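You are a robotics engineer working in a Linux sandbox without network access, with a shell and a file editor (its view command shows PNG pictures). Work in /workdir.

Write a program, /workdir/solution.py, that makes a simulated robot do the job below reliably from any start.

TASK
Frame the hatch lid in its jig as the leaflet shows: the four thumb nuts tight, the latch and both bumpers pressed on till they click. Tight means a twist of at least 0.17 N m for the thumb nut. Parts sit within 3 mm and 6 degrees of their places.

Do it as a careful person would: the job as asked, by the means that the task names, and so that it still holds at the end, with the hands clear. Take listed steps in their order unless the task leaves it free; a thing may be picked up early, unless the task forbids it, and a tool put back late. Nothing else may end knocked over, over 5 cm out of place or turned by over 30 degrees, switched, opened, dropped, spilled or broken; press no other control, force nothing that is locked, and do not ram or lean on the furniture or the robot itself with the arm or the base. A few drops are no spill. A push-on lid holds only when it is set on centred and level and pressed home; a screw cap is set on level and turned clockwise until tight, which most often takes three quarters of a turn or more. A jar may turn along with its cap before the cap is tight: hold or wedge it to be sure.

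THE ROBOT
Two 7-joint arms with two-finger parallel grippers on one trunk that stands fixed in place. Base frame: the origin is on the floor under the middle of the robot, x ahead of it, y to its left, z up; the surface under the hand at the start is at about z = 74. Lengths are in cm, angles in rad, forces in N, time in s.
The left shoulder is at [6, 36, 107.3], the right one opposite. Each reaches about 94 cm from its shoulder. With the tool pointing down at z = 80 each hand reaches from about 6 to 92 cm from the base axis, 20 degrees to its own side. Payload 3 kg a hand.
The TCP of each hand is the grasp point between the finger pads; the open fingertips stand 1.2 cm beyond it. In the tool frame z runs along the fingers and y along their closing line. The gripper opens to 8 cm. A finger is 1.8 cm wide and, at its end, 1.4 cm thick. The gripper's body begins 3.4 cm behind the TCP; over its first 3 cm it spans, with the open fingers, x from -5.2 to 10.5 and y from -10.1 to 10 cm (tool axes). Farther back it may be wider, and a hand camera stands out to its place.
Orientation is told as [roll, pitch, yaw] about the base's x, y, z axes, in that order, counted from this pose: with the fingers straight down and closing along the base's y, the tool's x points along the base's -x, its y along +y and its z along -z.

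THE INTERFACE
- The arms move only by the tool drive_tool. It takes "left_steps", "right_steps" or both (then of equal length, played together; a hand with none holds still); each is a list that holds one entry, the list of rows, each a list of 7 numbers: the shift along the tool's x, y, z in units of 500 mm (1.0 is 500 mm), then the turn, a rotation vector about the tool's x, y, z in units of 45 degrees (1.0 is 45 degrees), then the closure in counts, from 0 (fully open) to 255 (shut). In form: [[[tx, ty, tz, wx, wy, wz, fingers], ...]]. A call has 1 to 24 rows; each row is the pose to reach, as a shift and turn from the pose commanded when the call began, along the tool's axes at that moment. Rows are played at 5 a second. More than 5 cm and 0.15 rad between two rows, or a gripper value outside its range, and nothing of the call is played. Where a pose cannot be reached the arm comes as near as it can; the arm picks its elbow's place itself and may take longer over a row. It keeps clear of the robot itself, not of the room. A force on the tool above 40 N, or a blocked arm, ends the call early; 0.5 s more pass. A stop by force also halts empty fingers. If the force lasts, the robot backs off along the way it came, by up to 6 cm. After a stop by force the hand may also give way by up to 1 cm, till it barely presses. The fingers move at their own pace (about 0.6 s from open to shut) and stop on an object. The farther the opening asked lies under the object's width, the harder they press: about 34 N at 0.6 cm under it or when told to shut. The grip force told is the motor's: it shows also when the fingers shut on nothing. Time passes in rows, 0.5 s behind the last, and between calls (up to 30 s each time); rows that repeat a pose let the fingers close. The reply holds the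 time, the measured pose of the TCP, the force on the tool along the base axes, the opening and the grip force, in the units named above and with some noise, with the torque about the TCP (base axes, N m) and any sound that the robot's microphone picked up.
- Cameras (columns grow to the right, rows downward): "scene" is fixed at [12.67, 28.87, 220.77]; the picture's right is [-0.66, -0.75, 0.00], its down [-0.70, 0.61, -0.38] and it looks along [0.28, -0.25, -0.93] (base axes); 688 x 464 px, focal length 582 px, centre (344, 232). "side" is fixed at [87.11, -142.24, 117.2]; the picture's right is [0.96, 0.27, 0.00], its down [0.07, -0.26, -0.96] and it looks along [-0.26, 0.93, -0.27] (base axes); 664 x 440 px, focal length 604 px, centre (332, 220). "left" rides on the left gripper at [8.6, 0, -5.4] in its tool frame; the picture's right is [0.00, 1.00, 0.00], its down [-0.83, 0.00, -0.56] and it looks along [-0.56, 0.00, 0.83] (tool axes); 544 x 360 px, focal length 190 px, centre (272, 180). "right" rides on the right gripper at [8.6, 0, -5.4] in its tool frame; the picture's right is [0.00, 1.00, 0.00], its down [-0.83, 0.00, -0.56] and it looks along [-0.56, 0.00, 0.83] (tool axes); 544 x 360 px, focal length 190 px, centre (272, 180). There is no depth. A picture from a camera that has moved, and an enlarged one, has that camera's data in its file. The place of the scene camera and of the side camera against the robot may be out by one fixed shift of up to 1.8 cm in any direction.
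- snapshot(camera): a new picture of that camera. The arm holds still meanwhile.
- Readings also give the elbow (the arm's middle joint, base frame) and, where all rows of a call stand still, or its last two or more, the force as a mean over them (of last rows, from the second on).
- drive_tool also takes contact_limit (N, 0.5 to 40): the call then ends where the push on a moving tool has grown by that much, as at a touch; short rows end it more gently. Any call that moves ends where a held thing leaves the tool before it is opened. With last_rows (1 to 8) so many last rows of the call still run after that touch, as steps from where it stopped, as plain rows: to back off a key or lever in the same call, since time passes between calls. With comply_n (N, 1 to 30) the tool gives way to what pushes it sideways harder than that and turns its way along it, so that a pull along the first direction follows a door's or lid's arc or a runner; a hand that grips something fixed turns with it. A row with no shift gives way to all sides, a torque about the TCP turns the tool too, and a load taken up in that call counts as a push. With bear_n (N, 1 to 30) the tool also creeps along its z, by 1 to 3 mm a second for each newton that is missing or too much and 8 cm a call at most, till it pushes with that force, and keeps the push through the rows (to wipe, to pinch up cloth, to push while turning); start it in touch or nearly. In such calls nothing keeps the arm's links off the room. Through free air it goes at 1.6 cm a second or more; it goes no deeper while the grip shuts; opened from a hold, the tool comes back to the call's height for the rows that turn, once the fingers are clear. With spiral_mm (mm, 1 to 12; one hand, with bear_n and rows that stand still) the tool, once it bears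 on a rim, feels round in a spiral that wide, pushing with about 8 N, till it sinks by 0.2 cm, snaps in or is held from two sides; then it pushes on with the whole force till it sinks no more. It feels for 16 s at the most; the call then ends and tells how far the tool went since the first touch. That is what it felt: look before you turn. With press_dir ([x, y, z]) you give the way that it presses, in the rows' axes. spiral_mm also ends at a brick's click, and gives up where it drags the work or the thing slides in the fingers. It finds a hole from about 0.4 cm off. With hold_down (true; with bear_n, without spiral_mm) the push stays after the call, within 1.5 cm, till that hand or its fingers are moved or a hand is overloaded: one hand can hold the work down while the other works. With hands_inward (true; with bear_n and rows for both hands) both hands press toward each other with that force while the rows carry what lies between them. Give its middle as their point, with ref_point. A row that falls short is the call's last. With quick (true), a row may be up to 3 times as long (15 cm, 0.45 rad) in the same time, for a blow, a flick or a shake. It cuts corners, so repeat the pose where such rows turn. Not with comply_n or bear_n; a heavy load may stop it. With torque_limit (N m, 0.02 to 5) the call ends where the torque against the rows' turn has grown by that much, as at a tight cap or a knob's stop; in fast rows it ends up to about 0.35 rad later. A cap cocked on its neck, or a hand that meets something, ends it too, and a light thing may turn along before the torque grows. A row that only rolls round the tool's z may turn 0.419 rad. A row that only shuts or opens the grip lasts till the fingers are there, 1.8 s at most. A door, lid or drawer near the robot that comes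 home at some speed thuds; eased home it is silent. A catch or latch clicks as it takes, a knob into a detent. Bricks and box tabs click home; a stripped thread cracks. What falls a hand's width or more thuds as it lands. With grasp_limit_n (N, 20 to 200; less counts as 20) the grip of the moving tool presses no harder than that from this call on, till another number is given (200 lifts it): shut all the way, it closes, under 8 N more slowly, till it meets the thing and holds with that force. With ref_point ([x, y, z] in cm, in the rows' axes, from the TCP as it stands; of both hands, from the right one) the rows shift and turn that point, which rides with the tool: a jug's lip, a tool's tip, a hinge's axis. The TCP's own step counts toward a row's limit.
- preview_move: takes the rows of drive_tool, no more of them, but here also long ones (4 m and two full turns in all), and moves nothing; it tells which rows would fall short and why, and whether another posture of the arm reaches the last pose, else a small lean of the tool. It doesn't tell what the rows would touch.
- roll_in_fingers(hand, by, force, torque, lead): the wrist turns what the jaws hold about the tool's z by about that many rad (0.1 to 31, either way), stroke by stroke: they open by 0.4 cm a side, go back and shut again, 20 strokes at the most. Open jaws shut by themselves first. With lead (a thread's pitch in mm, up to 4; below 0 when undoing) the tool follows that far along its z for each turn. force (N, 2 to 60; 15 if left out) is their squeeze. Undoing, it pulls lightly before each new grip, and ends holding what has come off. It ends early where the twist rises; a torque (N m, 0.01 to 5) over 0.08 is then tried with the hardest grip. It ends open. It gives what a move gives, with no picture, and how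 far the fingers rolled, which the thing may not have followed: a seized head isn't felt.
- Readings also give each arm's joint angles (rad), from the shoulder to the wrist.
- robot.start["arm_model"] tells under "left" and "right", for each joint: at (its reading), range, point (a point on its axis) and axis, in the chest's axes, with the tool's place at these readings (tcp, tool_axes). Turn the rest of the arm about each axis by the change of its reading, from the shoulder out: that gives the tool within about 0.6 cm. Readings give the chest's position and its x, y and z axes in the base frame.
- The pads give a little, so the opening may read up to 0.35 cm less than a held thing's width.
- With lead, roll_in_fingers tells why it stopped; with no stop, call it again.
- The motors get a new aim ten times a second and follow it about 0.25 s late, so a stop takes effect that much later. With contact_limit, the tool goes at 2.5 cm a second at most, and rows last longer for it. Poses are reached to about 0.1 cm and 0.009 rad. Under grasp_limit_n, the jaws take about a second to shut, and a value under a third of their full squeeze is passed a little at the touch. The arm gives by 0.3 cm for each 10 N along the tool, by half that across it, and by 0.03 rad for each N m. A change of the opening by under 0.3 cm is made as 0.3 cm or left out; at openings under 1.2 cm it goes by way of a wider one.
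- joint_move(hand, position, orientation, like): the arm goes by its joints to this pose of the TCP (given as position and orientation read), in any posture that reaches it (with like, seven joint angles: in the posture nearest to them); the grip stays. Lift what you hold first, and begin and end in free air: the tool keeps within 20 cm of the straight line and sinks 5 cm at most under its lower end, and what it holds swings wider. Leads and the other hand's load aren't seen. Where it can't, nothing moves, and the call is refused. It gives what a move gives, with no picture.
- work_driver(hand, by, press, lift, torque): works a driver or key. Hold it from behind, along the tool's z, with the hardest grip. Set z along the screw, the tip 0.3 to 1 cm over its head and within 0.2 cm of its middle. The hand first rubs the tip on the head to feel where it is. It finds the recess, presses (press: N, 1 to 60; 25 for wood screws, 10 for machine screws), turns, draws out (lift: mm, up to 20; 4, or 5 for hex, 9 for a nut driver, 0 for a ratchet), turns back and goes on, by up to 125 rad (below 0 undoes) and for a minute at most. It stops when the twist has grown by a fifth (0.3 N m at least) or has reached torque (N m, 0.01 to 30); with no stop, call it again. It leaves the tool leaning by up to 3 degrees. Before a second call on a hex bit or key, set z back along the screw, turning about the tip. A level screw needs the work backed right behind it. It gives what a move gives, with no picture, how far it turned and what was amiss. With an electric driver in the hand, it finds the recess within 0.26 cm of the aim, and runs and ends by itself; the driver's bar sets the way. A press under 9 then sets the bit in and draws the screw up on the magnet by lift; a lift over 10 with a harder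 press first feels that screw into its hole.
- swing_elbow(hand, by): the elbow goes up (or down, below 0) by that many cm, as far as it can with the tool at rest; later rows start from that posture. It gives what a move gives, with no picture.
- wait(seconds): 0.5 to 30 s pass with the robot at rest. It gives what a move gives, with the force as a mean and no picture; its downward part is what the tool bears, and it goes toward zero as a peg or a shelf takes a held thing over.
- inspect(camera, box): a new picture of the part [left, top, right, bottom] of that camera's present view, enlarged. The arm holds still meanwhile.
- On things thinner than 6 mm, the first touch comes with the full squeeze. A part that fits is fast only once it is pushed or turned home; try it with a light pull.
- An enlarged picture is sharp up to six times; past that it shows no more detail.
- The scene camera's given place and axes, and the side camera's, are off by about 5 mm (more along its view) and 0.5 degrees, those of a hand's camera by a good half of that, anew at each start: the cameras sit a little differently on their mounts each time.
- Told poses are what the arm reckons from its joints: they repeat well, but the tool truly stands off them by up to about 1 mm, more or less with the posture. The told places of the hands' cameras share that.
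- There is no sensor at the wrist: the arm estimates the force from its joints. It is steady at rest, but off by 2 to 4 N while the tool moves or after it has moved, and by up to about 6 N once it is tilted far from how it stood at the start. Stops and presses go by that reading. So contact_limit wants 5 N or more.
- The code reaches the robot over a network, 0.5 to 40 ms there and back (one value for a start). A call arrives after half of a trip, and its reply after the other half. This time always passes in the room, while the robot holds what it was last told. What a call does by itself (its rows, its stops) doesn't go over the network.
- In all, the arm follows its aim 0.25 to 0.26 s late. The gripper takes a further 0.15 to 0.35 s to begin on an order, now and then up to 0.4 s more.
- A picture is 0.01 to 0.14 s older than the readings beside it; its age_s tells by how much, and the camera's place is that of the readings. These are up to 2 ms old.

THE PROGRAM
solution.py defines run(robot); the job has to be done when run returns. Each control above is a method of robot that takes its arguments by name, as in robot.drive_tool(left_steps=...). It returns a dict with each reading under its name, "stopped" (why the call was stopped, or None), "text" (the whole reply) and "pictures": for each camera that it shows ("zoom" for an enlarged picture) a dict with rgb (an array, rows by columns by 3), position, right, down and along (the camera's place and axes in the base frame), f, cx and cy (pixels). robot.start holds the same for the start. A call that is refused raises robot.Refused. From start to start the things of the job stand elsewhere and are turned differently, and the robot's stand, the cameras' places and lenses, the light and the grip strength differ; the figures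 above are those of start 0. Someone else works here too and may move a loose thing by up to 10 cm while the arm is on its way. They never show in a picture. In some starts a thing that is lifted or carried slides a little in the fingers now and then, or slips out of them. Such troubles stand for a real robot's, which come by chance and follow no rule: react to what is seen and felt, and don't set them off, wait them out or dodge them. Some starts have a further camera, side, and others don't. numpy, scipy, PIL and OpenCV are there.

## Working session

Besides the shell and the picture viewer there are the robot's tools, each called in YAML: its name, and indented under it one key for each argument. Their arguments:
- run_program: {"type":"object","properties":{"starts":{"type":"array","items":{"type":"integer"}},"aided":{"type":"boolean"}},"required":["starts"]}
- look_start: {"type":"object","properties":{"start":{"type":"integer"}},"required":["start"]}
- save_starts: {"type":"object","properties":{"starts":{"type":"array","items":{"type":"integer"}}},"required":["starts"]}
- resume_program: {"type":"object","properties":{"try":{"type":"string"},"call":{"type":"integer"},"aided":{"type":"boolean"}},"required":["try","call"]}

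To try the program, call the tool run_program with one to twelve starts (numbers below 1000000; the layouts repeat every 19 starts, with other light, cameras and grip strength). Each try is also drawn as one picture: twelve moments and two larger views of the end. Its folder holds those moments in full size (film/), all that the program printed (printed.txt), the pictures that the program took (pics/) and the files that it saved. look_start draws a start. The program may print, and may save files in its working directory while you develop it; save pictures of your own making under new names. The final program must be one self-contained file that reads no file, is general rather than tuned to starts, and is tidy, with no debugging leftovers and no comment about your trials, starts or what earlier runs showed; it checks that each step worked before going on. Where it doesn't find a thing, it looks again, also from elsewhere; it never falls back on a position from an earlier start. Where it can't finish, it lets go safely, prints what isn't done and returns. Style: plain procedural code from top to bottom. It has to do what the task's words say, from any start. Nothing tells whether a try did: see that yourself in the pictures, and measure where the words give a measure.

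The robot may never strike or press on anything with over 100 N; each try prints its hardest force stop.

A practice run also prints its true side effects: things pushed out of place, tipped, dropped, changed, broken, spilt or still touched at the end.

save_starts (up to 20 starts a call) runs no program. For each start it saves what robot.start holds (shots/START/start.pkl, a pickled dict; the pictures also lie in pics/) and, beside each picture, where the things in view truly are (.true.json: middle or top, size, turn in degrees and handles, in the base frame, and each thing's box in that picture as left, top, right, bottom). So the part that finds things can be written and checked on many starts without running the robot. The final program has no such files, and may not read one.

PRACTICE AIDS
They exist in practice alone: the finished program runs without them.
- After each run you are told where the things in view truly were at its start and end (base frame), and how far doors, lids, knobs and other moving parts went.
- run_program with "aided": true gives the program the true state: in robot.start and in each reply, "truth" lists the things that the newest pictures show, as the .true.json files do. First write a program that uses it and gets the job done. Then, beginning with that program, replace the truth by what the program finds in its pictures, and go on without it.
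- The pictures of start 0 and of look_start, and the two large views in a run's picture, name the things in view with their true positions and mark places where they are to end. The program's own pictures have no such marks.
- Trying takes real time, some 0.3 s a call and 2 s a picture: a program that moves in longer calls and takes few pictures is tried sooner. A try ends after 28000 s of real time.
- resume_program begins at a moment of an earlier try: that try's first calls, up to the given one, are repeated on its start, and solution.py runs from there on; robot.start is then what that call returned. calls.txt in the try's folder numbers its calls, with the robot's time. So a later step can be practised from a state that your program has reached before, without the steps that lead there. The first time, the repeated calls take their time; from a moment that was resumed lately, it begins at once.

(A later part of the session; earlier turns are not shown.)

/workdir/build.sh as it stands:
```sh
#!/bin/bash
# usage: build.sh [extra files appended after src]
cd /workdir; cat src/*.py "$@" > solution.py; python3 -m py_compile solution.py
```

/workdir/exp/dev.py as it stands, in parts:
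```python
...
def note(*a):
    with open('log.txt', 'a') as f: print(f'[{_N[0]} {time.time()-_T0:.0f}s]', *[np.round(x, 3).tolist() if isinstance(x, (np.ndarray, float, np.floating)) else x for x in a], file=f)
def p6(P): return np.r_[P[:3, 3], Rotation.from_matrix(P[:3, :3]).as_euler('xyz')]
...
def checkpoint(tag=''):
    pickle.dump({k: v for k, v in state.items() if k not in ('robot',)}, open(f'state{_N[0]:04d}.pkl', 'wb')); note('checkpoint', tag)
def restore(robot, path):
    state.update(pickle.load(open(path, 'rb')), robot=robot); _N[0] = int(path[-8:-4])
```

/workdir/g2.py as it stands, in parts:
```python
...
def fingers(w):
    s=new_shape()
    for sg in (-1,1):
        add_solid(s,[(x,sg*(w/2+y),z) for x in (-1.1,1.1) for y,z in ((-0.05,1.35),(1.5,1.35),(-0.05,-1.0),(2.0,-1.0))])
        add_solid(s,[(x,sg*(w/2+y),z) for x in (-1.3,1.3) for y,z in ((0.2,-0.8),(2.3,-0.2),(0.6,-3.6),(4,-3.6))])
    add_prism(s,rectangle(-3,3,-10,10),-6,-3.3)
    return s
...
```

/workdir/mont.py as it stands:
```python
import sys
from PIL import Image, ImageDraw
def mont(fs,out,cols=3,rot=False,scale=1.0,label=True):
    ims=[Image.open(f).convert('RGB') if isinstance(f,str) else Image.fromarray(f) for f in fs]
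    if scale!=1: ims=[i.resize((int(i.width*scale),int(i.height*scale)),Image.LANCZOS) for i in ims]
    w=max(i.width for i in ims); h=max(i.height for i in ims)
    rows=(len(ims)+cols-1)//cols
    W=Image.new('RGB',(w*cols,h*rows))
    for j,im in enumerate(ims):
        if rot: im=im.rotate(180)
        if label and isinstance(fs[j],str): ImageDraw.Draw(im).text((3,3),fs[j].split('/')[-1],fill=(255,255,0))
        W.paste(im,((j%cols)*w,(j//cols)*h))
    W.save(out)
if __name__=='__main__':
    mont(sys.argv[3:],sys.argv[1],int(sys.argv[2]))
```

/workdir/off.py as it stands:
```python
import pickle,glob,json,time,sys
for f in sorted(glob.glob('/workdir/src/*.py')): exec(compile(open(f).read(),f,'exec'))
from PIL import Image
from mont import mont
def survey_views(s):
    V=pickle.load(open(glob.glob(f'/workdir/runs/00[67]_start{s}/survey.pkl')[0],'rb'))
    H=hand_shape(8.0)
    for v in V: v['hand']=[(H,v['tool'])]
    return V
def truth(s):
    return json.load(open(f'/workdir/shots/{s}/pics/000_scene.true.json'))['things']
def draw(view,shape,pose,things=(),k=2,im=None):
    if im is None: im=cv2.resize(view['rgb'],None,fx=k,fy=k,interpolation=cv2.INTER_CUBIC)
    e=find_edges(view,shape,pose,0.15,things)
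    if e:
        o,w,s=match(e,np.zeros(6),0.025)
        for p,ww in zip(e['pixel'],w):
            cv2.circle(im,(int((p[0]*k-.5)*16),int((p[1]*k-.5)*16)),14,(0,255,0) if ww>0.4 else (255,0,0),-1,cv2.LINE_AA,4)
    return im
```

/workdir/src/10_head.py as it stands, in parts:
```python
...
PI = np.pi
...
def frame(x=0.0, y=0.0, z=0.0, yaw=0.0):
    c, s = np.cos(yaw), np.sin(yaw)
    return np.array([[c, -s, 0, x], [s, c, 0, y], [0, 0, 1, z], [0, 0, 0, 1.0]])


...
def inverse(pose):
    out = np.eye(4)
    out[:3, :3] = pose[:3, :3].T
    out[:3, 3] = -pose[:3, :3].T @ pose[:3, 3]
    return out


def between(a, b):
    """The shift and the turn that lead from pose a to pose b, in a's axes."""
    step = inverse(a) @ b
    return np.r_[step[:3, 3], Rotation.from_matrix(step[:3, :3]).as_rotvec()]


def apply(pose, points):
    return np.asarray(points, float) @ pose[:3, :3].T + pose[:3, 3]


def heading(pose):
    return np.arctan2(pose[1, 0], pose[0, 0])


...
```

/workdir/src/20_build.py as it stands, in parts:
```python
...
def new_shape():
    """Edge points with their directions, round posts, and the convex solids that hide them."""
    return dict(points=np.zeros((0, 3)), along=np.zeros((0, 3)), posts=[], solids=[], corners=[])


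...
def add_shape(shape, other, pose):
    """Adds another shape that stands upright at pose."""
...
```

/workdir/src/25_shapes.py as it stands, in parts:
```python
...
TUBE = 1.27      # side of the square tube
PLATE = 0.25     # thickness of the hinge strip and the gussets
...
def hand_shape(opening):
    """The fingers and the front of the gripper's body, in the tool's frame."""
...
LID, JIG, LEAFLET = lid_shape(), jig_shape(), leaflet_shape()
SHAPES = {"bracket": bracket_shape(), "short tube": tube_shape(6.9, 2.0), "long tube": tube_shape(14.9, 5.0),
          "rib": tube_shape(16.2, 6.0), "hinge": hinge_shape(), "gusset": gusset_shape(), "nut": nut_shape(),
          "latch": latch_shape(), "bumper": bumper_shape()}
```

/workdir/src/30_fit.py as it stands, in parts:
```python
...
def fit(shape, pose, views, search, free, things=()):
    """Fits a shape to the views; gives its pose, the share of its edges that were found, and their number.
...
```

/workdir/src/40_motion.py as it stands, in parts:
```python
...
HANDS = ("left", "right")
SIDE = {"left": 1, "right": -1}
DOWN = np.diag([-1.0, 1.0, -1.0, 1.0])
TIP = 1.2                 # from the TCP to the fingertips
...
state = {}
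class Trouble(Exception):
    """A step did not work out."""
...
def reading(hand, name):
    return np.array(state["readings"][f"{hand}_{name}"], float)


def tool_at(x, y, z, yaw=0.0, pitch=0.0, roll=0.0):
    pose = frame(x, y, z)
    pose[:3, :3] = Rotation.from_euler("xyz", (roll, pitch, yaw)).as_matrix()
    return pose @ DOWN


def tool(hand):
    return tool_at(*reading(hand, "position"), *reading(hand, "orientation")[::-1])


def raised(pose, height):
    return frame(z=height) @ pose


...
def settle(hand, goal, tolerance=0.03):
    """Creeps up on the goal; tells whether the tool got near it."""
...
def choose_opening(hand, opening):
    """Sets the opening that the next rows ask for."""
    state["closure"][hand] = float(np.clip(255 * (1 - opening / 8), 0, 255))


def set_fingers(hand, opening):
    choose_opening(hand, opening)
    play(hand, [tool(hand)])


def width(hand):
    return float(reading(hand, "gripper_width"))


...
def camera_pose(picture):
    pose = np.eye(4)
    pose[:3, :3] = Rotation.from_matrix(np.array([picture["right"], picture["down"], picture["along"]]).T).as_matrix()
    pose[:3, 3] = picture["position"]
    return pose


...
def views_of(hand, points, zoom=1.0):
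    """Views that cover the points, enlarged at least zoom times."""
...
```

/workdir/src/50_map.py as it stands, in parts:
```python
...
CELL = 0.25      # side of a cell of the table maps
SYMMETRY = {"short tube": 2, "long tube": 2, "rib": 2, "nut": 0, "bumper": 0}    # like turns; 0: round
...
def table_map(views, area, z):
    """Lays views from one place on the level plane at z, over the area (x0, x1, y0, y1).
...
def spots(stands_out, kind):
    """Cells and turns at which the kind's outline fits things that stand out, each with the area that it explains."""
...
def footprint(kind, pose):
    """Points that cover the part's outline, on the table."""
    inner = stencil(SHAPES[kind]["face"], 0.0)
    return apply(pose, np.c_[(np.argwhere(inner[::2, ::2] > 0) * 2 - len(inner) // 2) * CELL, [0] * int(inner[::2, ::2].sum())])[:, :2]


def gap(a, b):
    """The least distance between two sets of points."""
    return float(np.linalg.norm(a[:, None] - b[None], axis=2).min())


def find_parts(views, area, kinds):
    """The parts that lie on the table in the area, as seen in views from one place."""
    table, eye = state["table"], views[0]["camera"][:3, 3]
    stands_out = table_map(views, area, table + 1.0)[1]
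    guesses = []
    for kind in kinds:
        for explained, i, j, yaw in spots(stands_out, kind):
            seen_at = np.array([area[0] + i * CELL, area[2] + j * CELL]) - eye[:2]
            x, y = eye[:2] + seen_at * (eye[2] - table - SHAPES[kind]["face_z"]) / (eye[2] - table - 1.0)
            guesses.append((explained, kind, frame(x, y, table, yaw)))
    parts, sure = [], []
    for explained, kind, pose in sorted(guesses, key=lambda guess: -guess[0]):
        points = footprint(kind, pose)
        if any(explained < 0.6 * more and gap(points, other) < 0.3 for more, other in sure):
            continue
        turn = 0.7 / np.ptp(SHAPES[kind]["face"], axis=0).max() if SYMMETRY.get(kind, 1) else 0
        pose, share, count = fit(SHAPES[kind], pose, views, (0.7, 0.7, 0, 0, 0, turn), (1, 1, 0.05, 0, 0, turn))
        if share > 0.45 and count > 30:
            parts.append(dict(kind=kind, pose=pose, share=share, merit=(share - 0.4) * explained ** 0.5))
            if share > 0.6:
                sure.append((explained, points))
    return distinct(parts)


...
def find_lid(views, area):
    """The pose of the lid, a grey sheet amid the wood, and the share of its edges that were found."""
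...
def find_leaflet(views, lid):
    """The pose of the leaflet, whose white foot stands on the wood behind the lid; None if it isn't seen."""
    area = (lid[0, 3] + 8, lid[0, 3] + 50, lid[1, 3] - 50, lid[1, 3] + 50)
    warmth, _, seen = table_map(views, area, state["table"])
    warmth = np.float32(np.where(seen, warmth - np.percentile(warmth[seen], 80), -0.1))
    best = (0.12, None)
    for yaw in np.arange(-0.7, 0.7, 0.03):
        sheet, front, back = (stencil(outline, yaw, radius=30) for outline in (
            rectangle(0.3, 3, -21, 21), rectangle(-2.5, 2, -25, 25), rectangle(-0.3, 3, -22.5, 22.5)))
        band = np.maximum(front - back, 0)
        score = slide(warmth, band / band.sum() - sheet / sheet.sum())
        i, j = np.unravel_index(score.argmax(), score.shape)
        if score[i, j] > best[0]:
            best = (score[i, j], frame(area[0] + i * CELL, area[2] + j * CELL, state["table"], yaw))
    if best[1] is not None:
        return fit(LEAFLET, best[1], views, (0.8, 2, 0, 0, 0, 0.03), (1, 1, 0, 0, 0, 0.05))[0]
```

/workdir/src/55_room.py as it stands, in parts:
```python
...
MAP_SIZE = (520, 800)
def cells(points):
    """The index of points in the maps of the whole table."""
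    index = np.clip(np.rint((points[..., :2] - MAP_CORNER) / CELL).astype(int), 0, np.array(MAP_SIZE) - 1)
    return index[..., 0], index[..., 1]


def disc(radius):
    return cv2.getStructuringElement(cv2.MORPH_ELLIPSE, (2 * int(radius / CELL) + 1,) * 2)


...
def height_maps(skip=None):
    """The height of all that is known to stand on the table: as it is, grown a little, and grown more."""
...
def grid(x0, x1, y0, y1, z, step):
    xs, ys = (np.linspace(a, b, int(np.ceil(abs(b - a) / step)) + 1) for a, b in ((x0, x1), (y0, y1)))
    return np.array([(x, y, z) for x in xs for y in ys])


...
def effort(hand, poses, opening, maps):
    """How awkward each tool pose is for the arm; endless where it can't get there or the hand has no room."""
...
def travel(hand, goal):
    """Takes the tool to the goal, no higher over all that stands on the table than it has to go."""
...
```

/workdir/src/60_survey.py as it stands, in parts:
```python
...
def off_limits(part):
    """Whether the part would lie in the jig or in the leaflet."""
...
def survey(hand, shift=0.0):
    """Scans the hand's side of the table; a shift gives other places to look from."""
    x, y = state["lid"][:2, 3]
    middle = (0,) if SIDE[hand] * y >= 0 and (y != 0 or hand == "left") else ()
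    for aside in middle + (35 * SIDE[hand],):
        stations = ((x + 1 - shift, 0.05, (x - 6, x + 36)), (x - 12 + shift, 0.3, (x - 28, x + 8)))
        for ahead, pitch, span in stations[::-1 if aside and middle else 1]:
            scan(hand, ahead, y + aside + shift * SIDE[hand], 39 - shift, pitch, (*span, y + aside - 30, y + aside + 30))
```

```bash
cd /workdir && sed -n 66,86p runs/008_start0/calls.txt | cut -c1-100; ls runs/008_start0/pics | tail -22 | head -4; python3 -c "
from mont import mont
import glob
f=sorted(glob.glob('runs/008_start0/pics/*.png'))
mont(f[-8:-4],'/tmp/a.png',2)"
```

```text
66 65.6 s drive_tool
67 65.6 s inspect
68 65.6 s inspect
69 65.7 s inspect
70 65.7 s inspect
71 70.9 s drive_tool
72 70.9 s inspect
73 70.9 s inspect
74 70.9 s inspect
75 71.0 s inspect
76 76.8 s drive_tool
77 76.8 s inspect
78 76.8 s inspect
79 76.8 s inspect
80 76.9 s inspect
81 81.5 s drive_tool
82 81.6 s inspect
83 81.6 s inspect
84 81.6 s inspect
85 81.7 s inspect
083_zoom.json
083_zoom.png
084_zoom.json
084_zoom.png
```

View /workdir/runs/008_start0/f0070_12_find_leaflet.jpg

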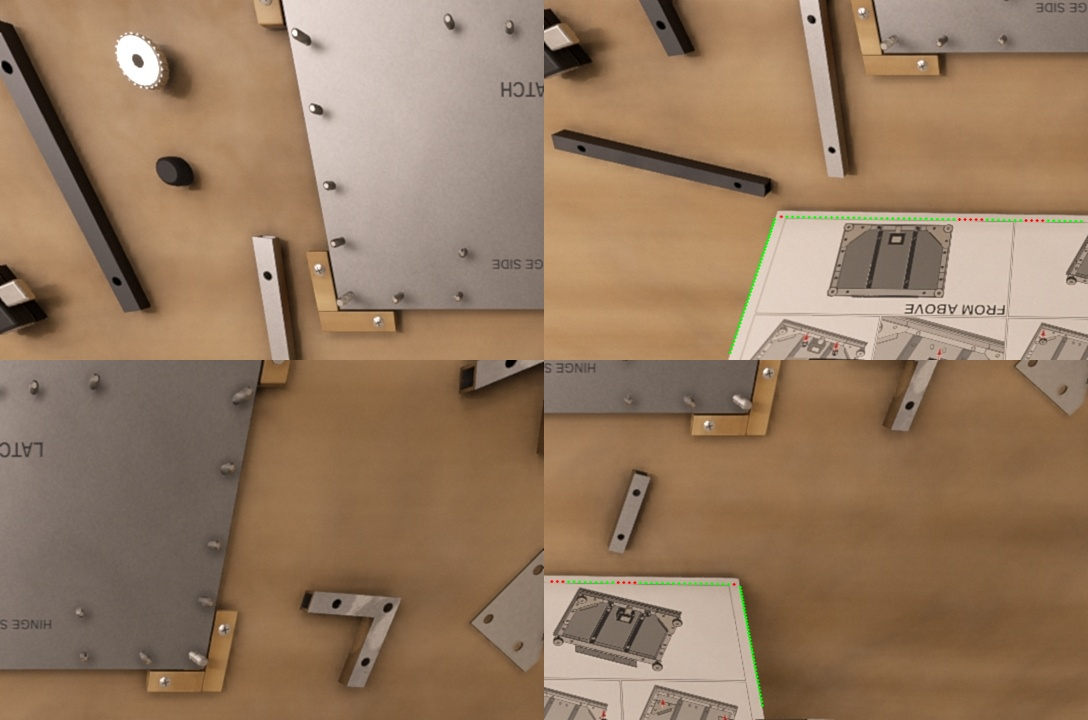

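View /tmp/a.png

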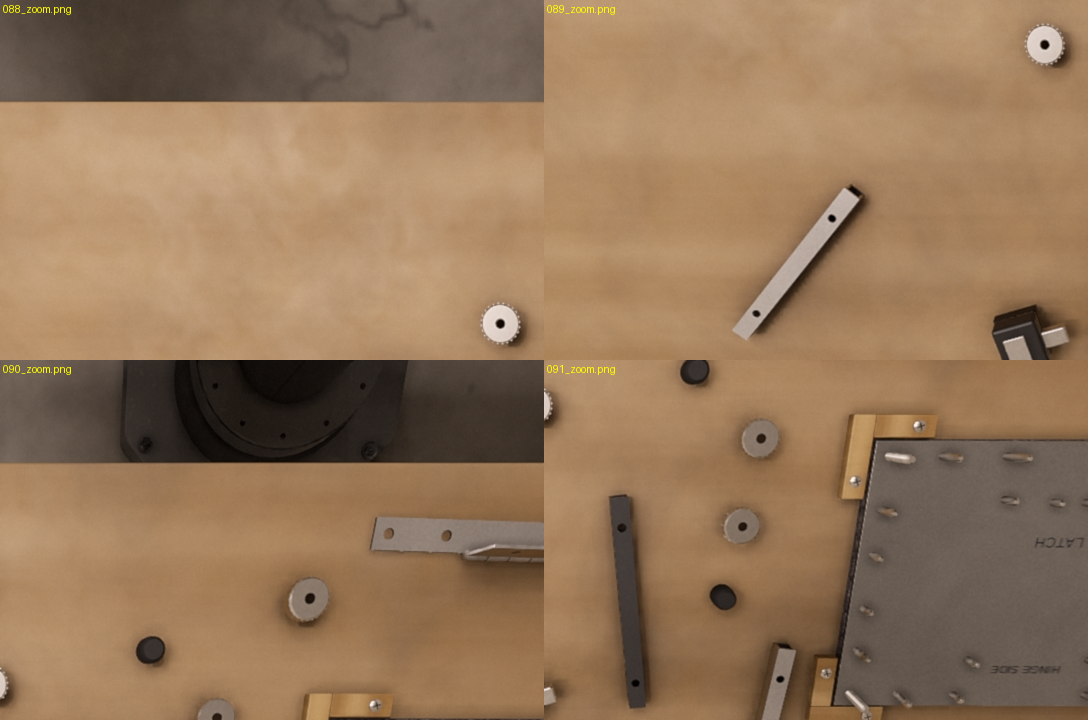

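```bash
cd /workdir && df -h . | tail -1; ls runs/008_start0/pics | wc -l; ls runs/008_start0/pics | head -12; cat runs/008_start0/pics/088_zoom.json; du -sh runs; cat >> off.py <<'E'
def load_state(run,n=None):
    f=sorted(glob.glob(f'/workdir/runs/{run}/state*.pkl'))[-1] if n is None else f'/workdir/runs/{run}/state{n:04d}.pkl'
    state.update(pickle.load(open(f,'rb')))
def pic_view(run,name,hand,opening=8.0):
    j=json.load(open(f'/workdir/runs/{run}/pics/{name}_zoom.json')); told=camera_pose(j)
    return dict(rgb=np.array(Image.open(f'/workdir/runs/{run}/pics/{name}_zoom.png').convert('RGB')),f=j['f'],centre=np.array([j['cx'],j['cy']]),camera=told@state['mount_error'][hand],hand=[(hand_shape(opening),told@inverse(state['mount'][hand]))])
E
cat > t_nut.py <<'E'
from off import *
r='008_start0'; load_state(r)
V=[pic_view(r,f'{n:03d}','right') for n in range(88,92)]
area=(33,69,-70,-10); so=table_map(V,area,75)[1]
ims=[]
for ex,i,j,yaw in spots(so,'nut'):
    eye=V[0]['camera'][:3,3]; sa=np.array([area[0]+i*CELL,area[2]+j*CELL])-eye[:2]; x,y=eye[:2]+sa*(eye[2]-74-1.77)/(eye[2]-75)
    p,q,n=fit(SHAPES['nut'],frame(x,y,state['table']),V,(.7,.7,0,0,0,0),(1,1,.05,0,0,0))
    if ex>60 or q>.33: print(round(ex),round(x,1),round(y,1),p[:2,3].round(2),round(q,2),n)
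E
python3 t_nut.py
```

```text
/dev/vda        252G  2.3G   79G   3% /
136
000_left.json
000_left.png
000_right.json
000_right.png
000_scene.json
000_scene.png
000_side.json
000_side.png
003_zoom.json
003_zoom.png
004_zoom.json
004_zoom.png
{"position": [49.0, -39.89, 113.15], "right": [-0.0004, 1.0, 0.0005], "down": [0.9568, 0.0003, 0.2909], "along": [0.2909, 0.0006, -0.9568], "f": 557.8, "cx": 528.6, "cy": 498.8, "age_s": 0.031}841M	runs
48 43.9 -21.9 [ 43.82 -21.88] 0.59 88
49 48.8 -41.7 [ 48.85 -41.73] 0.43 185
45 51.0 -26.8 [ 50.96 -26.84] 0.49 125
47 56.8 -27.5 [ 56.79 -27.5 ] 0.52 86
```

```bash
cd /workdir && cat > src/70_plan.py <<'E'


# ------------------------------------------------------------------ planning a carry

# For each kind: the thickness that is pinched, the least height of the fingertips over the part's underside,
# and the places where it may be pinched, as x, y, the way the wall runs there, and a cost.
ROUND = [(0, 0, yaw, 0) for yaw in np.arange(8) * PI / 8]
PINCHES = {
    "bracket": (TUBE, 0.3, [(s * np.cos(yaw), s * np.sin(yaw), yaw, 0.4 * (s - 2.2))
                            for yaw in (0, PI / 2) for s in (2.2, 3.2, 4.3)]),
    "short tube": (TUBE, 0.3, [(s, 0, 0, 0.4 * abs(s)) for s in (0, -1.2, 1.2, -2.4, 2.4)]),
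    "long tube": (TUBE, 0.3, [(s, 0, 0, 0.4 * abs(s)) for s in (0, -2, 2, -4, 4, -6, 6)]),
    "rib": (TUBE, 0.3, [(s, 0, 0, 0.4 * abs(s)) for s in (0, -2, 2, -4, 4, -6, 6)]),
    "hinge": (0.2, 1.0, [(1.05, s, PI / 2, 0.4 * abs(s)) for s in (0, -2, 2, -4, 4, -6, 6)]),
    "gusset": (0.2, 0.45, [((4.15 - s) / 2 ** 0.5, (4.15 + s) / 2 ** 0.5, -PI / 4, 0.6 * abs(s)) for s in (0, -1.2, 1.2)]),
    "nut": (2.48, 0.65, ROUND),
    "latch": (4.0, 1.45, [(0, 0, 0, 0)]),
    "bumper": (1.64, 0.35, ROUND)}
PICK_ROOM, DROP_ROOM = 1.3, 0.7    # how much wider than the part the fingers open, to take it and to let it go


def opening_for(kind, room):
    return max(PINCHES[kind][0] + room, 1.4)


def grips_of(kind):
    """The ways to hold a kind: tool poses in the part's frame, and their costs."""
    _, low, places = PINCHES[kind]
    poses, costs = [], []
    for (x, y, yaw, cost), flip, lean in itertools.product(places, (0, PI), (0, 0.14, -0.14, 0.28, -0.28, 0.42, -0.42, 0.55)):
        poses.append(tool_at(x, y, low + 0.85 * abs(np.sin(lean)), yaw + flip, lean) @ frame(z=-TIP))
        costs.append(cost + 5 * abs(lean))
    return np.array(poses), np.array(costs)


def alike(kind, pose):
    """The poses that look the same as this one."""
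    turns = SYMMETRY.get(kind, 1) or 16
    return [pose @ frame(yaw=2 * PI * turn / turns) for turn in range(turns)]


def fitting_effort(hand, kind, poses, maps):
    """The effort of tool poses that fit a part, best with the camera facing the lid's middle."""
    inward = state["lid"][:2, 3] - poses[..., :2, 3]
    cost = effort(hand, poses, opening_for(kind, DROP_ROOM), maps) + 0.04 * (inward * poses[..., :2, 0]).sum(-1)
    return np.where(poses[..., 2, 2] > -0.999, np.inf, cost) if kind == "nut" else cost


def resting_places(kind, maps, near):
    """Poses at which a part can lie free on the table or on the sheet, the nearest first."""
    lid, outline = state["lid"], np.c_[footprint(kind, np.eye(4)), np.zeros(len(footprint(kind, np.eye(4))))]
    outline = outline[::1 + len(outline) // 40]
    bare = cv2.erode(np.uint8(state["bare"]), disc(2.0)) > 0
    centres = apply(lid, grid(-24, 18, -45, 45, 0, 3))
    for x, y, _ in centres[np.argsort(np.linalg.norm(centres[:, :2] - near, axis=1))]:
        on_sheet = (np.abs(apply(inverse(lid), (x, y, 0))[:2]) < (7, 11)).all()
        z = lid[2, 3] if on_sheet else state["table"]
        for yaw in np.arange(8 // (SYMMETRY.get(kind, 1) or 8)) * PI / 4:
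            pose = frame(x, y, z, yaw) @ frame(*-outline.mean(0))
            under = cells(apply(pose, outline))
            if maps[2][under].max() < z + 0.03 and (maps[0][under].min() > z - 0.03 if on_sheet else bare[under].all()):
                yield pose


def plan_carry(parts, slots):
    """The best carry that brings one of the parts into a slot or, failing that, to a place from where it gets there.

    Gives the part, the hand, the grip, the goal, and the slot or None.
    """
    kind = parts[0]["kind"]
    grips, costs = grips_of(kind)
    opening, carries, known = opening_for(kind, PICK_ROOM), [], []
    goals = [(slot, pose) for slot in slots for pose in alike(kind, slot)]
    for part in parts:
        maps = height_maps(part)
        taking = np.array([effort(hand, part["pose"] @ grips, opening, maps) + costs for hand in HANDS])
        fitting = np.array([[fitting_effort(hand, kind, state["lid"] @ goal @ grips, maps) for hand in HANDS] for _, goal in goals])
        total = taking + fitting + part.get("doubt", 0)
        goal, hand, grip = np.unravel_index(total.argmin(), total.shape)
        carries.append((total.min(), part, HANDS[hand], grips[grip], state["lid"] @ goals[goal][1], goals[goal][0]))
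        known.append((part, maps, taking, fitting.min(0) + costs))
    for part, maps, taking, fitting in known:
        if min(carry[0] for carry in carries) < 5 or np.isinf(taking.min()):
            continue
        found = 0
        for rest in resting_places(kind, maps, state["lid"][:2, 3] - (6, 0)):
            poses = np.array(alike(kind, rest))[:, None] @ grips
            there = np.stack([effort(hand, poses, opening, maps) for hand in HANDS], 1)
            first, second = taking + there, (there + fitting).min()
            turn, hand, grip = np.unravel_index(first.argmin(), first.shape)
            carries.append((0.5 * first.min() + second + 4 + part.get("doubt", 0), part, HANDS[hand], grips[grip],
                            alike(kind, rest)[turn], None))
            found += np.isfinite(carries[-1][0])
            if found > 40:
                break
    best = min(carries, key=lambda carry: carry[0])
    if np.isinf(best[0]):
        raise Trouble(f"no way was found to carry a {kind}")
    return best[1:]
E
cat > src/90_job.py <<'E'


# ------------------------------------------------------------------ the job

# The leaflet's steps: a kind and its slots, as poses in the lid's frame.
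CORNERS = [(-8.9, -12.9, 0), (8.9, -12.9, PI / 2), (8.9, 12.9, PI), (-8.9, 12.9, -PI / 2)]
STEPS = [("bracket", [frame(x, y, 0, yaw) for x, y, yaw in CORNERS]),
         ("short tube", [frame(0, y) for y in (-12.9, 12.9)]),
         ("long tube", [frame(x, 0, 0, PI / 2) for x in (-8.9, 8.9)]),
         ("rib", [frame(0, y) for y in (-4.5, 4.5)]),
         ("hinge", [frame(8.9, 0, TUBE)]),
         ("gusset", [frame(x, y, TUBE, yaw) for x, y, yaw in CORNERS if x < 0]),
         ("nut", [frame(x, y, TUBE + PLATE) for x, y, _ in CORNERS]),
         ("latch", [frame(-5.8, 0)]),
         ("bumper", [frame(-8.9, y, TUBE) for y in (-5, 5)])]
E
python3 - <<'E'
def sub(f,a,b):
    s=open(f).read(); assert a in s,(f,a); open(f,'w').write(s.replace(a,b))
sub('/workdir/src/50_map.py','np.arange(-0.7, 0.7, 0.03)','np.arange(-0.7, 0.7, 0.025)')
sub('/workdir/src/50_map.py','(0.8, 2, 0, 0, 0, 0.03), (1, 1, 0, 0, 0, 0.05)','(0, 2, 0, 0, 0, 0), (0, 1, 0, 0, 0, 0)')
sub('/workdir/src/50_map.py','if share > 0.45 and count > 30:','if share > (0.34 if kind == "nut" else 0.45) and count > 30:')
sub('/workdir/src/50_map.py','merit=(share - 0.4) * explained ** 0.5','merit=(share - 0.33) * explained ** 0.5')
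sub('/workdir/src/60_survey.py','''    middle = (0,) if SIDE[hand] * y >= 0 and (y != 0 or hand == "left") else ()
''','''    middle = (0,) if hand == "left" else ()
''')
E
cat > t_plan.py <<'E'
from off import *
import os
res={}
for f in glob.glob('/tmp/det*.pkl'): res.update(pickle.load(open(f,'rb')))
ORI={'bracket':(2.365,2.365,0),'gusset':(2.5,2.5,0),'hinge':(.2,0,-90),'latch':(-.95,0,-90)}
NAME={'drilled corner bracket':'bracket','long frame tube':'long tube','short frame tube':'short tube','cross rib':'rib','corner gusset':'gusset','lid hinge':'hinge','slam latch':'latch','thumb nut':'nut'}
def setup(s):
    load_state('008_start0'); lid=frame(*res[s][0][:2,3].round(),74.8); state.update(lid=lid,table=74.0,held={})
    f=f'/tmp/leaf{s}.pkl'
    if not os.path.exists(f):
        P=pickle.load(open(f'shots/{s}/start.pkl','rb'))['pictures']['scene']
        v=dict(rgb=P['rgb'],f=P['f'],centre=np.array([P['cx'],P['cy']]),camera=camera_pose(P),hand=[])
        L=find_lid([v],(lid[0,3]-20,lid[0,3]+20,lid[1,3]-25,lid[1,3]+25))
        pickle.dump(find_leaflet([v],lid),open(f,'wb'))
    state['leaflet']=pickle.load(open(f,'rb'))
    parts=[]
    for T in truth(s):
        k=NAME[T['name']]; o=ORI.get(k,(0,0,0))
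        parts.append(dict(kind=k,pose=frame(*T['centre'][:2],74,np.radians(T['yaw']-o[2]))@frame(-o[0],-o[1])))
    for p in res[s][1]:
        if p['kind'] in('nut','bumper') and p['share']>.47 and all(gap(footprint(p['kind'],p['pose']),footprint(q['kind'],q['pose']))>.5 for q in parts) and not off_limits(p): parts.append(p)
    state['parts']=parts
    b=np.zeros(MAP_SIZE,bool); a=cells(lid[:2,3]+(-25,-60)); c=cells(lid[:2,3]+(30,58)); b[a[0]:c[0],a[1]:c[1]]=True; state['bare']=b
if __name__=='__main__':
  for s in map(int,sys.argv[1:]):
    setup(s); t=time.time(); out=[]
    for kind,slots in STEPS:
        slots=list(slots)
        for _ in range(12):
            parts=[p for p in state['parts'] if p['kind']==kind and 'slot' not in p]
            if not slots or not parts: break
            try: part,hand,grip,goal,slot=plan_carry(parts,slots)
            except Trouble as e: out.append(f'FAIL({kind} {[p["pose"][:2,3].round().tolist() for p in parts]})'); break
            lean=np.arccos(-grip[2,2]); out.append(kind[:2]+hand[0].upper()+(f'{lean:.1f}' if lean>.05 else '')+('' if slot is not None else '>'))
            part['pose']=goal
            if slot is not None: part['slot']=slot; slots=[q for q in slots if q is not slot]
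    L=state['leaflet']; print(s,round(time.time()-t),None if L is None else ((L[:2,3]-state['lid'][:2,3]).round().tolist(),round(heading(L),2)),' '.join(out))
E
python3 t_plan.py 0 1 2 3 4 5 6 7 8 9 > /tmp/p0.txt 2>&1 & python3 t_plan.py 10 11 12 13 14 15 16 17 18 > /tmp/p1.txt 2>&1; wait; cat /tmp/p0.txt /tmp/p1.txt
```

```text
/workdir/t_plan.py:34: RuntimeWarning: invalid value encountered in arccos
  lean=np.arccos(-grip[2,2]); out.append(kind[:2]+hand[0].upper()+(f'{lean:.1f}' if lean>.05 else '')+('' if slot is not None else '>'))
0 1 ([24.0, -6.0], np.float64(-0.0)) brL brL brL brL0.3 shL shR0.1 loR loR riR riR hiR guL guL nuR nuR nuR nuR laR buR buR
1 1 ([46.0, 12.0], np.float64(-0.0)) brL brL brL brL shL shL loR loL riR riR hiL guL guL nuR nuL nuR nuR laR buR buR
2 7 ([8.0, -5.0], np.float64(-0.0)) brL brL brL brL0.3 shL0.1 shL loR FAIL(long tube [[76.0, -19.0]]) riR FAIL(rib [[89.0, -19.0]]) FAIL(hinge [[49.0, 1.0]]) guL guL nuL nuR FAIL(nut [[91.0, -32.0]]) laR buR buR
3 3 ([24.0, 3.0], np.float64(-0.03)) brL brL brL brL shL FAIL(short tube [[84.0, 23.0]]) loL loL0.1 riR riR hiL guL guL nuR nuR nuR nuR> nuL laR buR buL
4 3 ([24.0, 1.0], np.float64(-0.07)) brL brL brL brL shL shL loR loL riR FAIL(rib [[87.0, -26.0]]) hiR guL guL nuR nuR nuR nuR> nuL laR buR buR
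5 1 ([22.0, 3.0], np.float64(0.02)) brL brL brL brL0.3 shL shL loR loR riR FAIL(rib [[83.0, -8.0]]) hiR guL guL nuR nuL nuR nuR laR buR buR
6 2 ([8.0, 37.0], np.float64(0.1)) brL brL FAIL(bracket [[76.0, 35.0], [60.0, 34.0]]) shL shL0.1 loL loR riR riR hiL> hiL guL FAIL(gusset [[58.0, 47.0]]) nuR nuR nuL nuR laR buR buR
7 12 ([8.0, 8.0], np.float64(-0.0)) brL brL FAIL(bracket [[74.0, 23.0], [81.0, 19.0]]) shL FAIL(short tube [[84.0, 8.0]]) loR FAIL(long tube [[73.0, -22.0]]) riR riR0.3 FAIL(hinge [[48.0, 4.0]]) guL guL nuR nuR FAIL(nut [[47.0, -29.0], [55.0, -25.0]]) laR buR buR
8 10 ([8.0, -7.0], np.float64(0.02)) brL brL brL FAIL(bracket [[64.0, 4.0]]) shL shL0.4 loR FAIL(long tube [[63.0, -12.0]]) riR riR0.3 FAIL(hinge [[29.0, 10.0]]) guL guL nuR nuR FAIL(nut [[48.0, -28.0], [71.0, -39.0]]) laR FAIL(bumper [[67.0, -29.0]])
9 13 ([8.0, 6.0], np.float64(-0.0)) brL0.1 FAIL(bracket [[84.0, 25.0], [82.0, 13.0], [86.0, 40.0]]) shL shL loR FAIL(long tube [[57.0, -21.0]]) riR0.1 riR0.3 FAIL(hinge [[46.0, 26.0]]) guL guL0.4 nuR nuR FAIL(nut [[71.0, -30.0], [79.0, -32.0]]) FAIL(latch [[83.0, -9.0]]) buR buR
/workdir/t_plan.py:34: RuntimeWarning: invalid value encountered in arccos
  lean=np.arccos(-grip[2,2]); out.append(kind[:2]+hand[0].upper()+(f'{lean:.1f}' if lean>.05 else '')+('' if slot is not None else '>'))
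10 3 ([28.0, -5.0], np.float64(0.0)) brL brL brL brL0.1> brR shL shL0.1 loR loR0.1 riR riR hiR> hiR guL guL nuR nuR nuR nuR> nuL laR buR buR
11 3 ([25.0, -4.0], np.float64(0.05)) brL brL brL brL shL shL loR0.3 FAIL(long tube [[70.0, 2.0]]) riR riR hiL guL guL nuR nuR nuL nuR0.1> nuL laR buR buR
12 1 ([20.0, -4.0], np.float64(-0.12)) brL brL brL brL0.1 shL shL loR FAIL(long tube [[81.0, 24.0]]) riR riL0.1 hiL guL guL nuL nuR nuL nuR laR buR buR0.1
13 11 ([8.0, 6.0], np.float64(-0.0)) brL brL brL FAIL(bracket [[85.0, -2.0]]) shL FAIL(short tube [[89.0, 17.0]]) loR FAIL(long tube [[88.0, -39.0]]) riR riR0.3 FAIL(hinge [[50.0, -10.0]]) guL guL0.1 nuR nuL FAIL(nut [[69.0, -46.0], [83.0, -39.0]]) laR buR buR
14 3 ([23.0, -1.0], np.float64(-0.0)) brL brL brL0.1 brL0.3> brR shL shL0.1 loR loR riR riR hiL> hiR guL guL nuR nuR nuR0.4> nuL laR buR buR0.1
15 2 ([25.0, 1.0], np.float64(0.05)) brL brL brL brR0.1 shL shL loR loR riR riR hiR guL guL nuR nuL nuR nuR laR buR buR
16 1 ([22.0, -3.0], np.float64(-0.03)) brL brL brL brL0.3 shL shL loR loR0.1 riR riR hiL guL guL nuR nuR nuL nuR laR buR buL
17 1 ([23.0, -10.0], np.float64(-0.05)) brL brL brL brL shL shL loL loR0.3 riR FAIL(rib [[81.0, -6.0]]) hiL guL FAIL(gusset [[88.0, 39.0]]) nuL nuR nuL nuR laR buR buR0.1
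18 8 ([8.0, 3.0], np.float64(-0.0)) brL brR brL FAIL(bracket [[75.0, 8.0]]) shL0.3 FAIL(short tube [[74.0, 31.0]]) loR FAIL(long tube [[68.0, -21.0]]) riR FAIL(rib [[59.0, -17.0]]) FAIL(hinge [[43.0, -7.0]]) guL guL nuR nuR FAIL(nut [[42.0, -25.0]]) laR buR
```

```bash
cd /workdir
cat > src/80_handle.py <<'E'


# ------------------------------------------------------------------ taking and fitting a part

def box_round(shape, pose, margin):
    corners = np.concatenate(shape["corners"])
    return apply(pose, list(itertools.product(*zip(corners.min(0) - margin, corners.max(0) + margin))))


def yaw_slack(kind, slack):
    """The turn that moves the kind's ends by slack."""
    return slack / np.ptp(SHAPES[kind]["face"], axis=0).max() if SYMMETRY.get(kind, 1) else 0


def see_loose(hand, part):
    """Takes a close look at a part that lies free; tells whether it is there."""
    kind, turn = part["kind"], yaw_slack(part["kind"], 1.0)
    views = views_of(hand, box_round(SHAPES[kind], part["pose"], 1.0), 2.0)
    pose, share, count = fit(SHAPES[kind], part["pose"], views, (0.7, 0.7, 0, 0, 0, turn), (1, 1, 0.04, 0, 0, turn))
    if share > 0.4 and count > 30:
        part["pose"] = frame(*pose[:2, 3], part["pose"][2, 3], heading(pose))
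    return share > 0.4 and count > 30


def see_held(hand, slack):
    """Finds how the part sits in the fingers."""
    part = state["held"][hand]
    kind, pivot = part["kind"], frame(*part["grip"][:3, 3], heading(part["grip"] @ DOWN))
    shape, pose = add_shape(new_shape(), SHAPES[kind], inverse(pivot)), tool(hand) @ part["in_hand"] @ pivot
    views = views_of(hand, box_round(shape, pose, slack), 2.5)
    pose, share, count = fit(shape, pose, views, (slack, 0, slack, 0, slack / 4, 0), (0.3, 0.05, 0.1, 0.01, 0.03, 0.01))
    part["in_hand"] = inverse(tool(hand)) @ pose @ inverse(pivot)
    return views


def see_lid(hand, views=()):
    """Finds the lid anew from where the hand is, with the parts that are on it."""
    lid, shape = state["lid"], add_shape(new_shape(), LID, np.eye(4))
    for part in state["parts"]:
        if "slot" in part:
            add_shape(shape, SHAPES[part["kind"]], part["slot"])
    held = [(SHAPES[part["kind"]], tool(hand) @ part["in_hand"]) for part in state["held"].values()]
    views = views_of(hand, apply(lid, LID["points"]), 2.0)
    seen, share, count = fit(shape, lid, views, (0.25, 0.25, 0.2, 0, 0, 0), (0.2, 0.2, 0.1, 0.004, 0.004, 0.01), held)
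    return seen, views


def pick_up(hand, part, grip):
    kind = part["kind"]
    choose_opening(hand, opening_for(kind, PICK_ROOM))
    travel(hand, raised(part["pose"] @ grip, 4.5))
    if not see_loose(hand, part):
        raise Trouble(f"the {kind} is not where it was")
    goal = part["pose"] @ grip
    settle(hand, raised(goal, 2.0), 0.1)
    if move(hand, goal, pace=0.4, contact_limit=8)["stopped"]:
        raise Trouble(f"the fingers met something at the {kind}")
    set_fingers(hand, 0)
    part.update(grip=grip, in_hand=inverse(tool(hand)) @ part["pose"])
    state["held"][hand] = part
    move(hand, raised(goal, 1.0), pace=1.0)
    see_held(hand, 0.3)


def let_go(hand, room):
    part = state["held"].pop(hand)
    part["pose"] = tool(hand) @ part["in_hand"]
    set_fingers(hand, opening_for(part["kind"], room))
    move(hand, raised(tool(hand), 4.5), pace=1.5)


def set_down(hand, goal):
    part = state["held"][hand]
    travel(hand, raised(goal @ inverse(part["in_hand"]), 1.5))
    see_held(hand, 0.3)
    move(hand, goal @ inverse(part["in_hand"]), pace=0.3, contact_limit=6)
    let_go(hand, PICK_ROOM)
    part["pose"] = goal


def set_in(hand, goal, slot):
    part = state["held"][hand]
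    kind, seat = part["kind"], inverse(state["lid"]) @ goal
    over = max(3.1 - seat[2, 3], 1.6) if kind != "latch" else 1.8
    travel(hand, raised(goal @ inverse(part["in_hand"]), over))
    see_held(hand, 0.3)
    lid = see_lid(hand)[0]
    goal = frame(*(lid @ seat)[:3, 3], heading(lid @ seat)) @ inverse(part["in_hand"])
    settle(hand, raised(goal, over - 0.3))
    move(hand, goal, pace=0.2, contact_limit=7)
    if kind == "nut":
        tighten(hand)
    let_go(hand, DROP_ROOM)
    lid, views = see_lid(hand)
    fit(SHAPES[kind], lid @ seat, views, (0.3, 0.3, 0.3, 0, 0, 0), (0.3, 0.3, 0.3, 0.03, 0.03, 0.03))
    part.update(pose=state["lid"] @ slot, slot=slot)
E
cat >> exp/dev.py <<'E'
_move = move
def move(hand, *goals, **o):
    r = _move(hand, *goals, **o)
    note(' move', sys._getframe(1).f_code.co_name, hand[0], 'err', between(goals[-1], tool(hand)), 'F', reading(hand, 'wrist_force'), 'w', width(hand), r['stopped'] or '', r['text'][r['text'].find('sound'):][:60] if 'sound' in r['text'] else '')
    return r
E
cat > exp/t2.py <<'E'
def run(robot):
    restore(robot, '/workdir/runs/008_start0/state0085.pkl')
    for kind, slots in STEPS[:6]:
        slots = list(slots)
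        while slots:
            parts = [p for p in state['parts'] if p['kind'] == kind and 'slot' not in p and p['share'] > .5]
            part, hand, grip, goal, slot = plan_carry(parts, slots)
            note('PLAN', kind, hand, p6(part['pose']), p6(grip), p6(goal), slot is not None)
            pick_up(hand, part, grip)
            if slot is None: set_down(hand, goal)
            else: set_in(hand, goal, slot); slots = [s for s in slots if s is not slot]
            checkpoint(kind)
        if kind == 'bracket': return
E
./build.sh exp/dev.py exp/t2.py
```

```text
(no output)
```

resume_program:
  try: "008_start0"
  call: 85

```text
start 0: the program ran to its end; ended at 176 s after 78 calls; force stops 0; side effects: none; picture: runs/009_start0/film.png
truly, at the start (base frame, cm): drilled corner bracket middle [42.8, 17.5, 74.6], turned 45.0 degrees; drilled corner bracket middle [56.0, 24.6, 74.6], turned -70.0 degrees; drilled corner bracket middle [43.1, 28.6, 74.6], turned 169.0 degrees; drilled corner bracket middle [68.9, 18.1, 74.6], turned -94.0 degrees; long frame tube middle [73.5, -24.0, 74.6], turned 174.0 degrees; short frame tube middle [72.7, 43.8, 74.6], turned -173.0 degrees; cross rib middle [80.0, -39.0, 74.6], turned -106.0 degrees; corner gusset middle [46.2, 41.8, 74.6], turned -21.0 degrees; long frame tube middle [64.4, -60.5, 74.6], turned -41.0 degrees; short frame tube middle [78.9, 0.6, 74.6], turned 166.0 degrees; cross rib middle [62.9, -35.0, 74.6], turned -173.0 degrees; corner gusset middle [66.8, 32.2, 74.6], turned 59.0 degrees; lid hinge middle [40.5, -4.0, 75.3], turned -92.0 degrees; slam latch middle [70.1, -42.9, 75.4], turned -162.0 degrees; thumb nut middle [56.8, -27.6, 74.9], turned 58.0 degrees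; thumb nut middle [50.9, -26.9, 74.9], turned 117.0 degrees
truly, at the end (base frame, cm): drilled corner bracket middle [54.5, -15.5, 75.5], turned 0.0 degrees; drilled corner bracket middle [67.5, 5.6, 75.5], turned 180.0 degrees; drilled corner bracket middle [67.6, -15.4, 75.5], turned 90.0 degrees; drilled corner bracket middle [54.5, 5.6, 75.5], turned -90.0 degrees; long frame tube middle [73.5, -24.0, 74.6], turned 174.0 degrees; short frame tube middle [72.7, 43.8, 74.6], turned -173.0 degrees; cross rib middle [80.0, -39.0, 74.6], turned -106.0 degrees; corner gusset middle [46.2, 41.8, 74.6], turned -21.0 degrees; long frame tube middle [64.4, -60.5, 74.6], turned -41.0 degrees; short frame tube middle [78.9, 0.6, 74.6], turned 166.0 degrees; cross rib middle [62.9, -35.0, 74.6], turned -173.0 degrees; corner gusset middle [66.8, 32.2, 74.6], turned 59.0 degrees; lid hinge middle [40.5, -4.0, 75.3], turned -92.0 degrees; slam latch middle [70.1, -42.9, 75.4], turned -162.0 degrees; thumb nut middle [56.8, -27.6, 74.9], turned 58.0 degrees; thumb nut middle [50.9, -26.9, 74.9], turned 117.0 degrees
```

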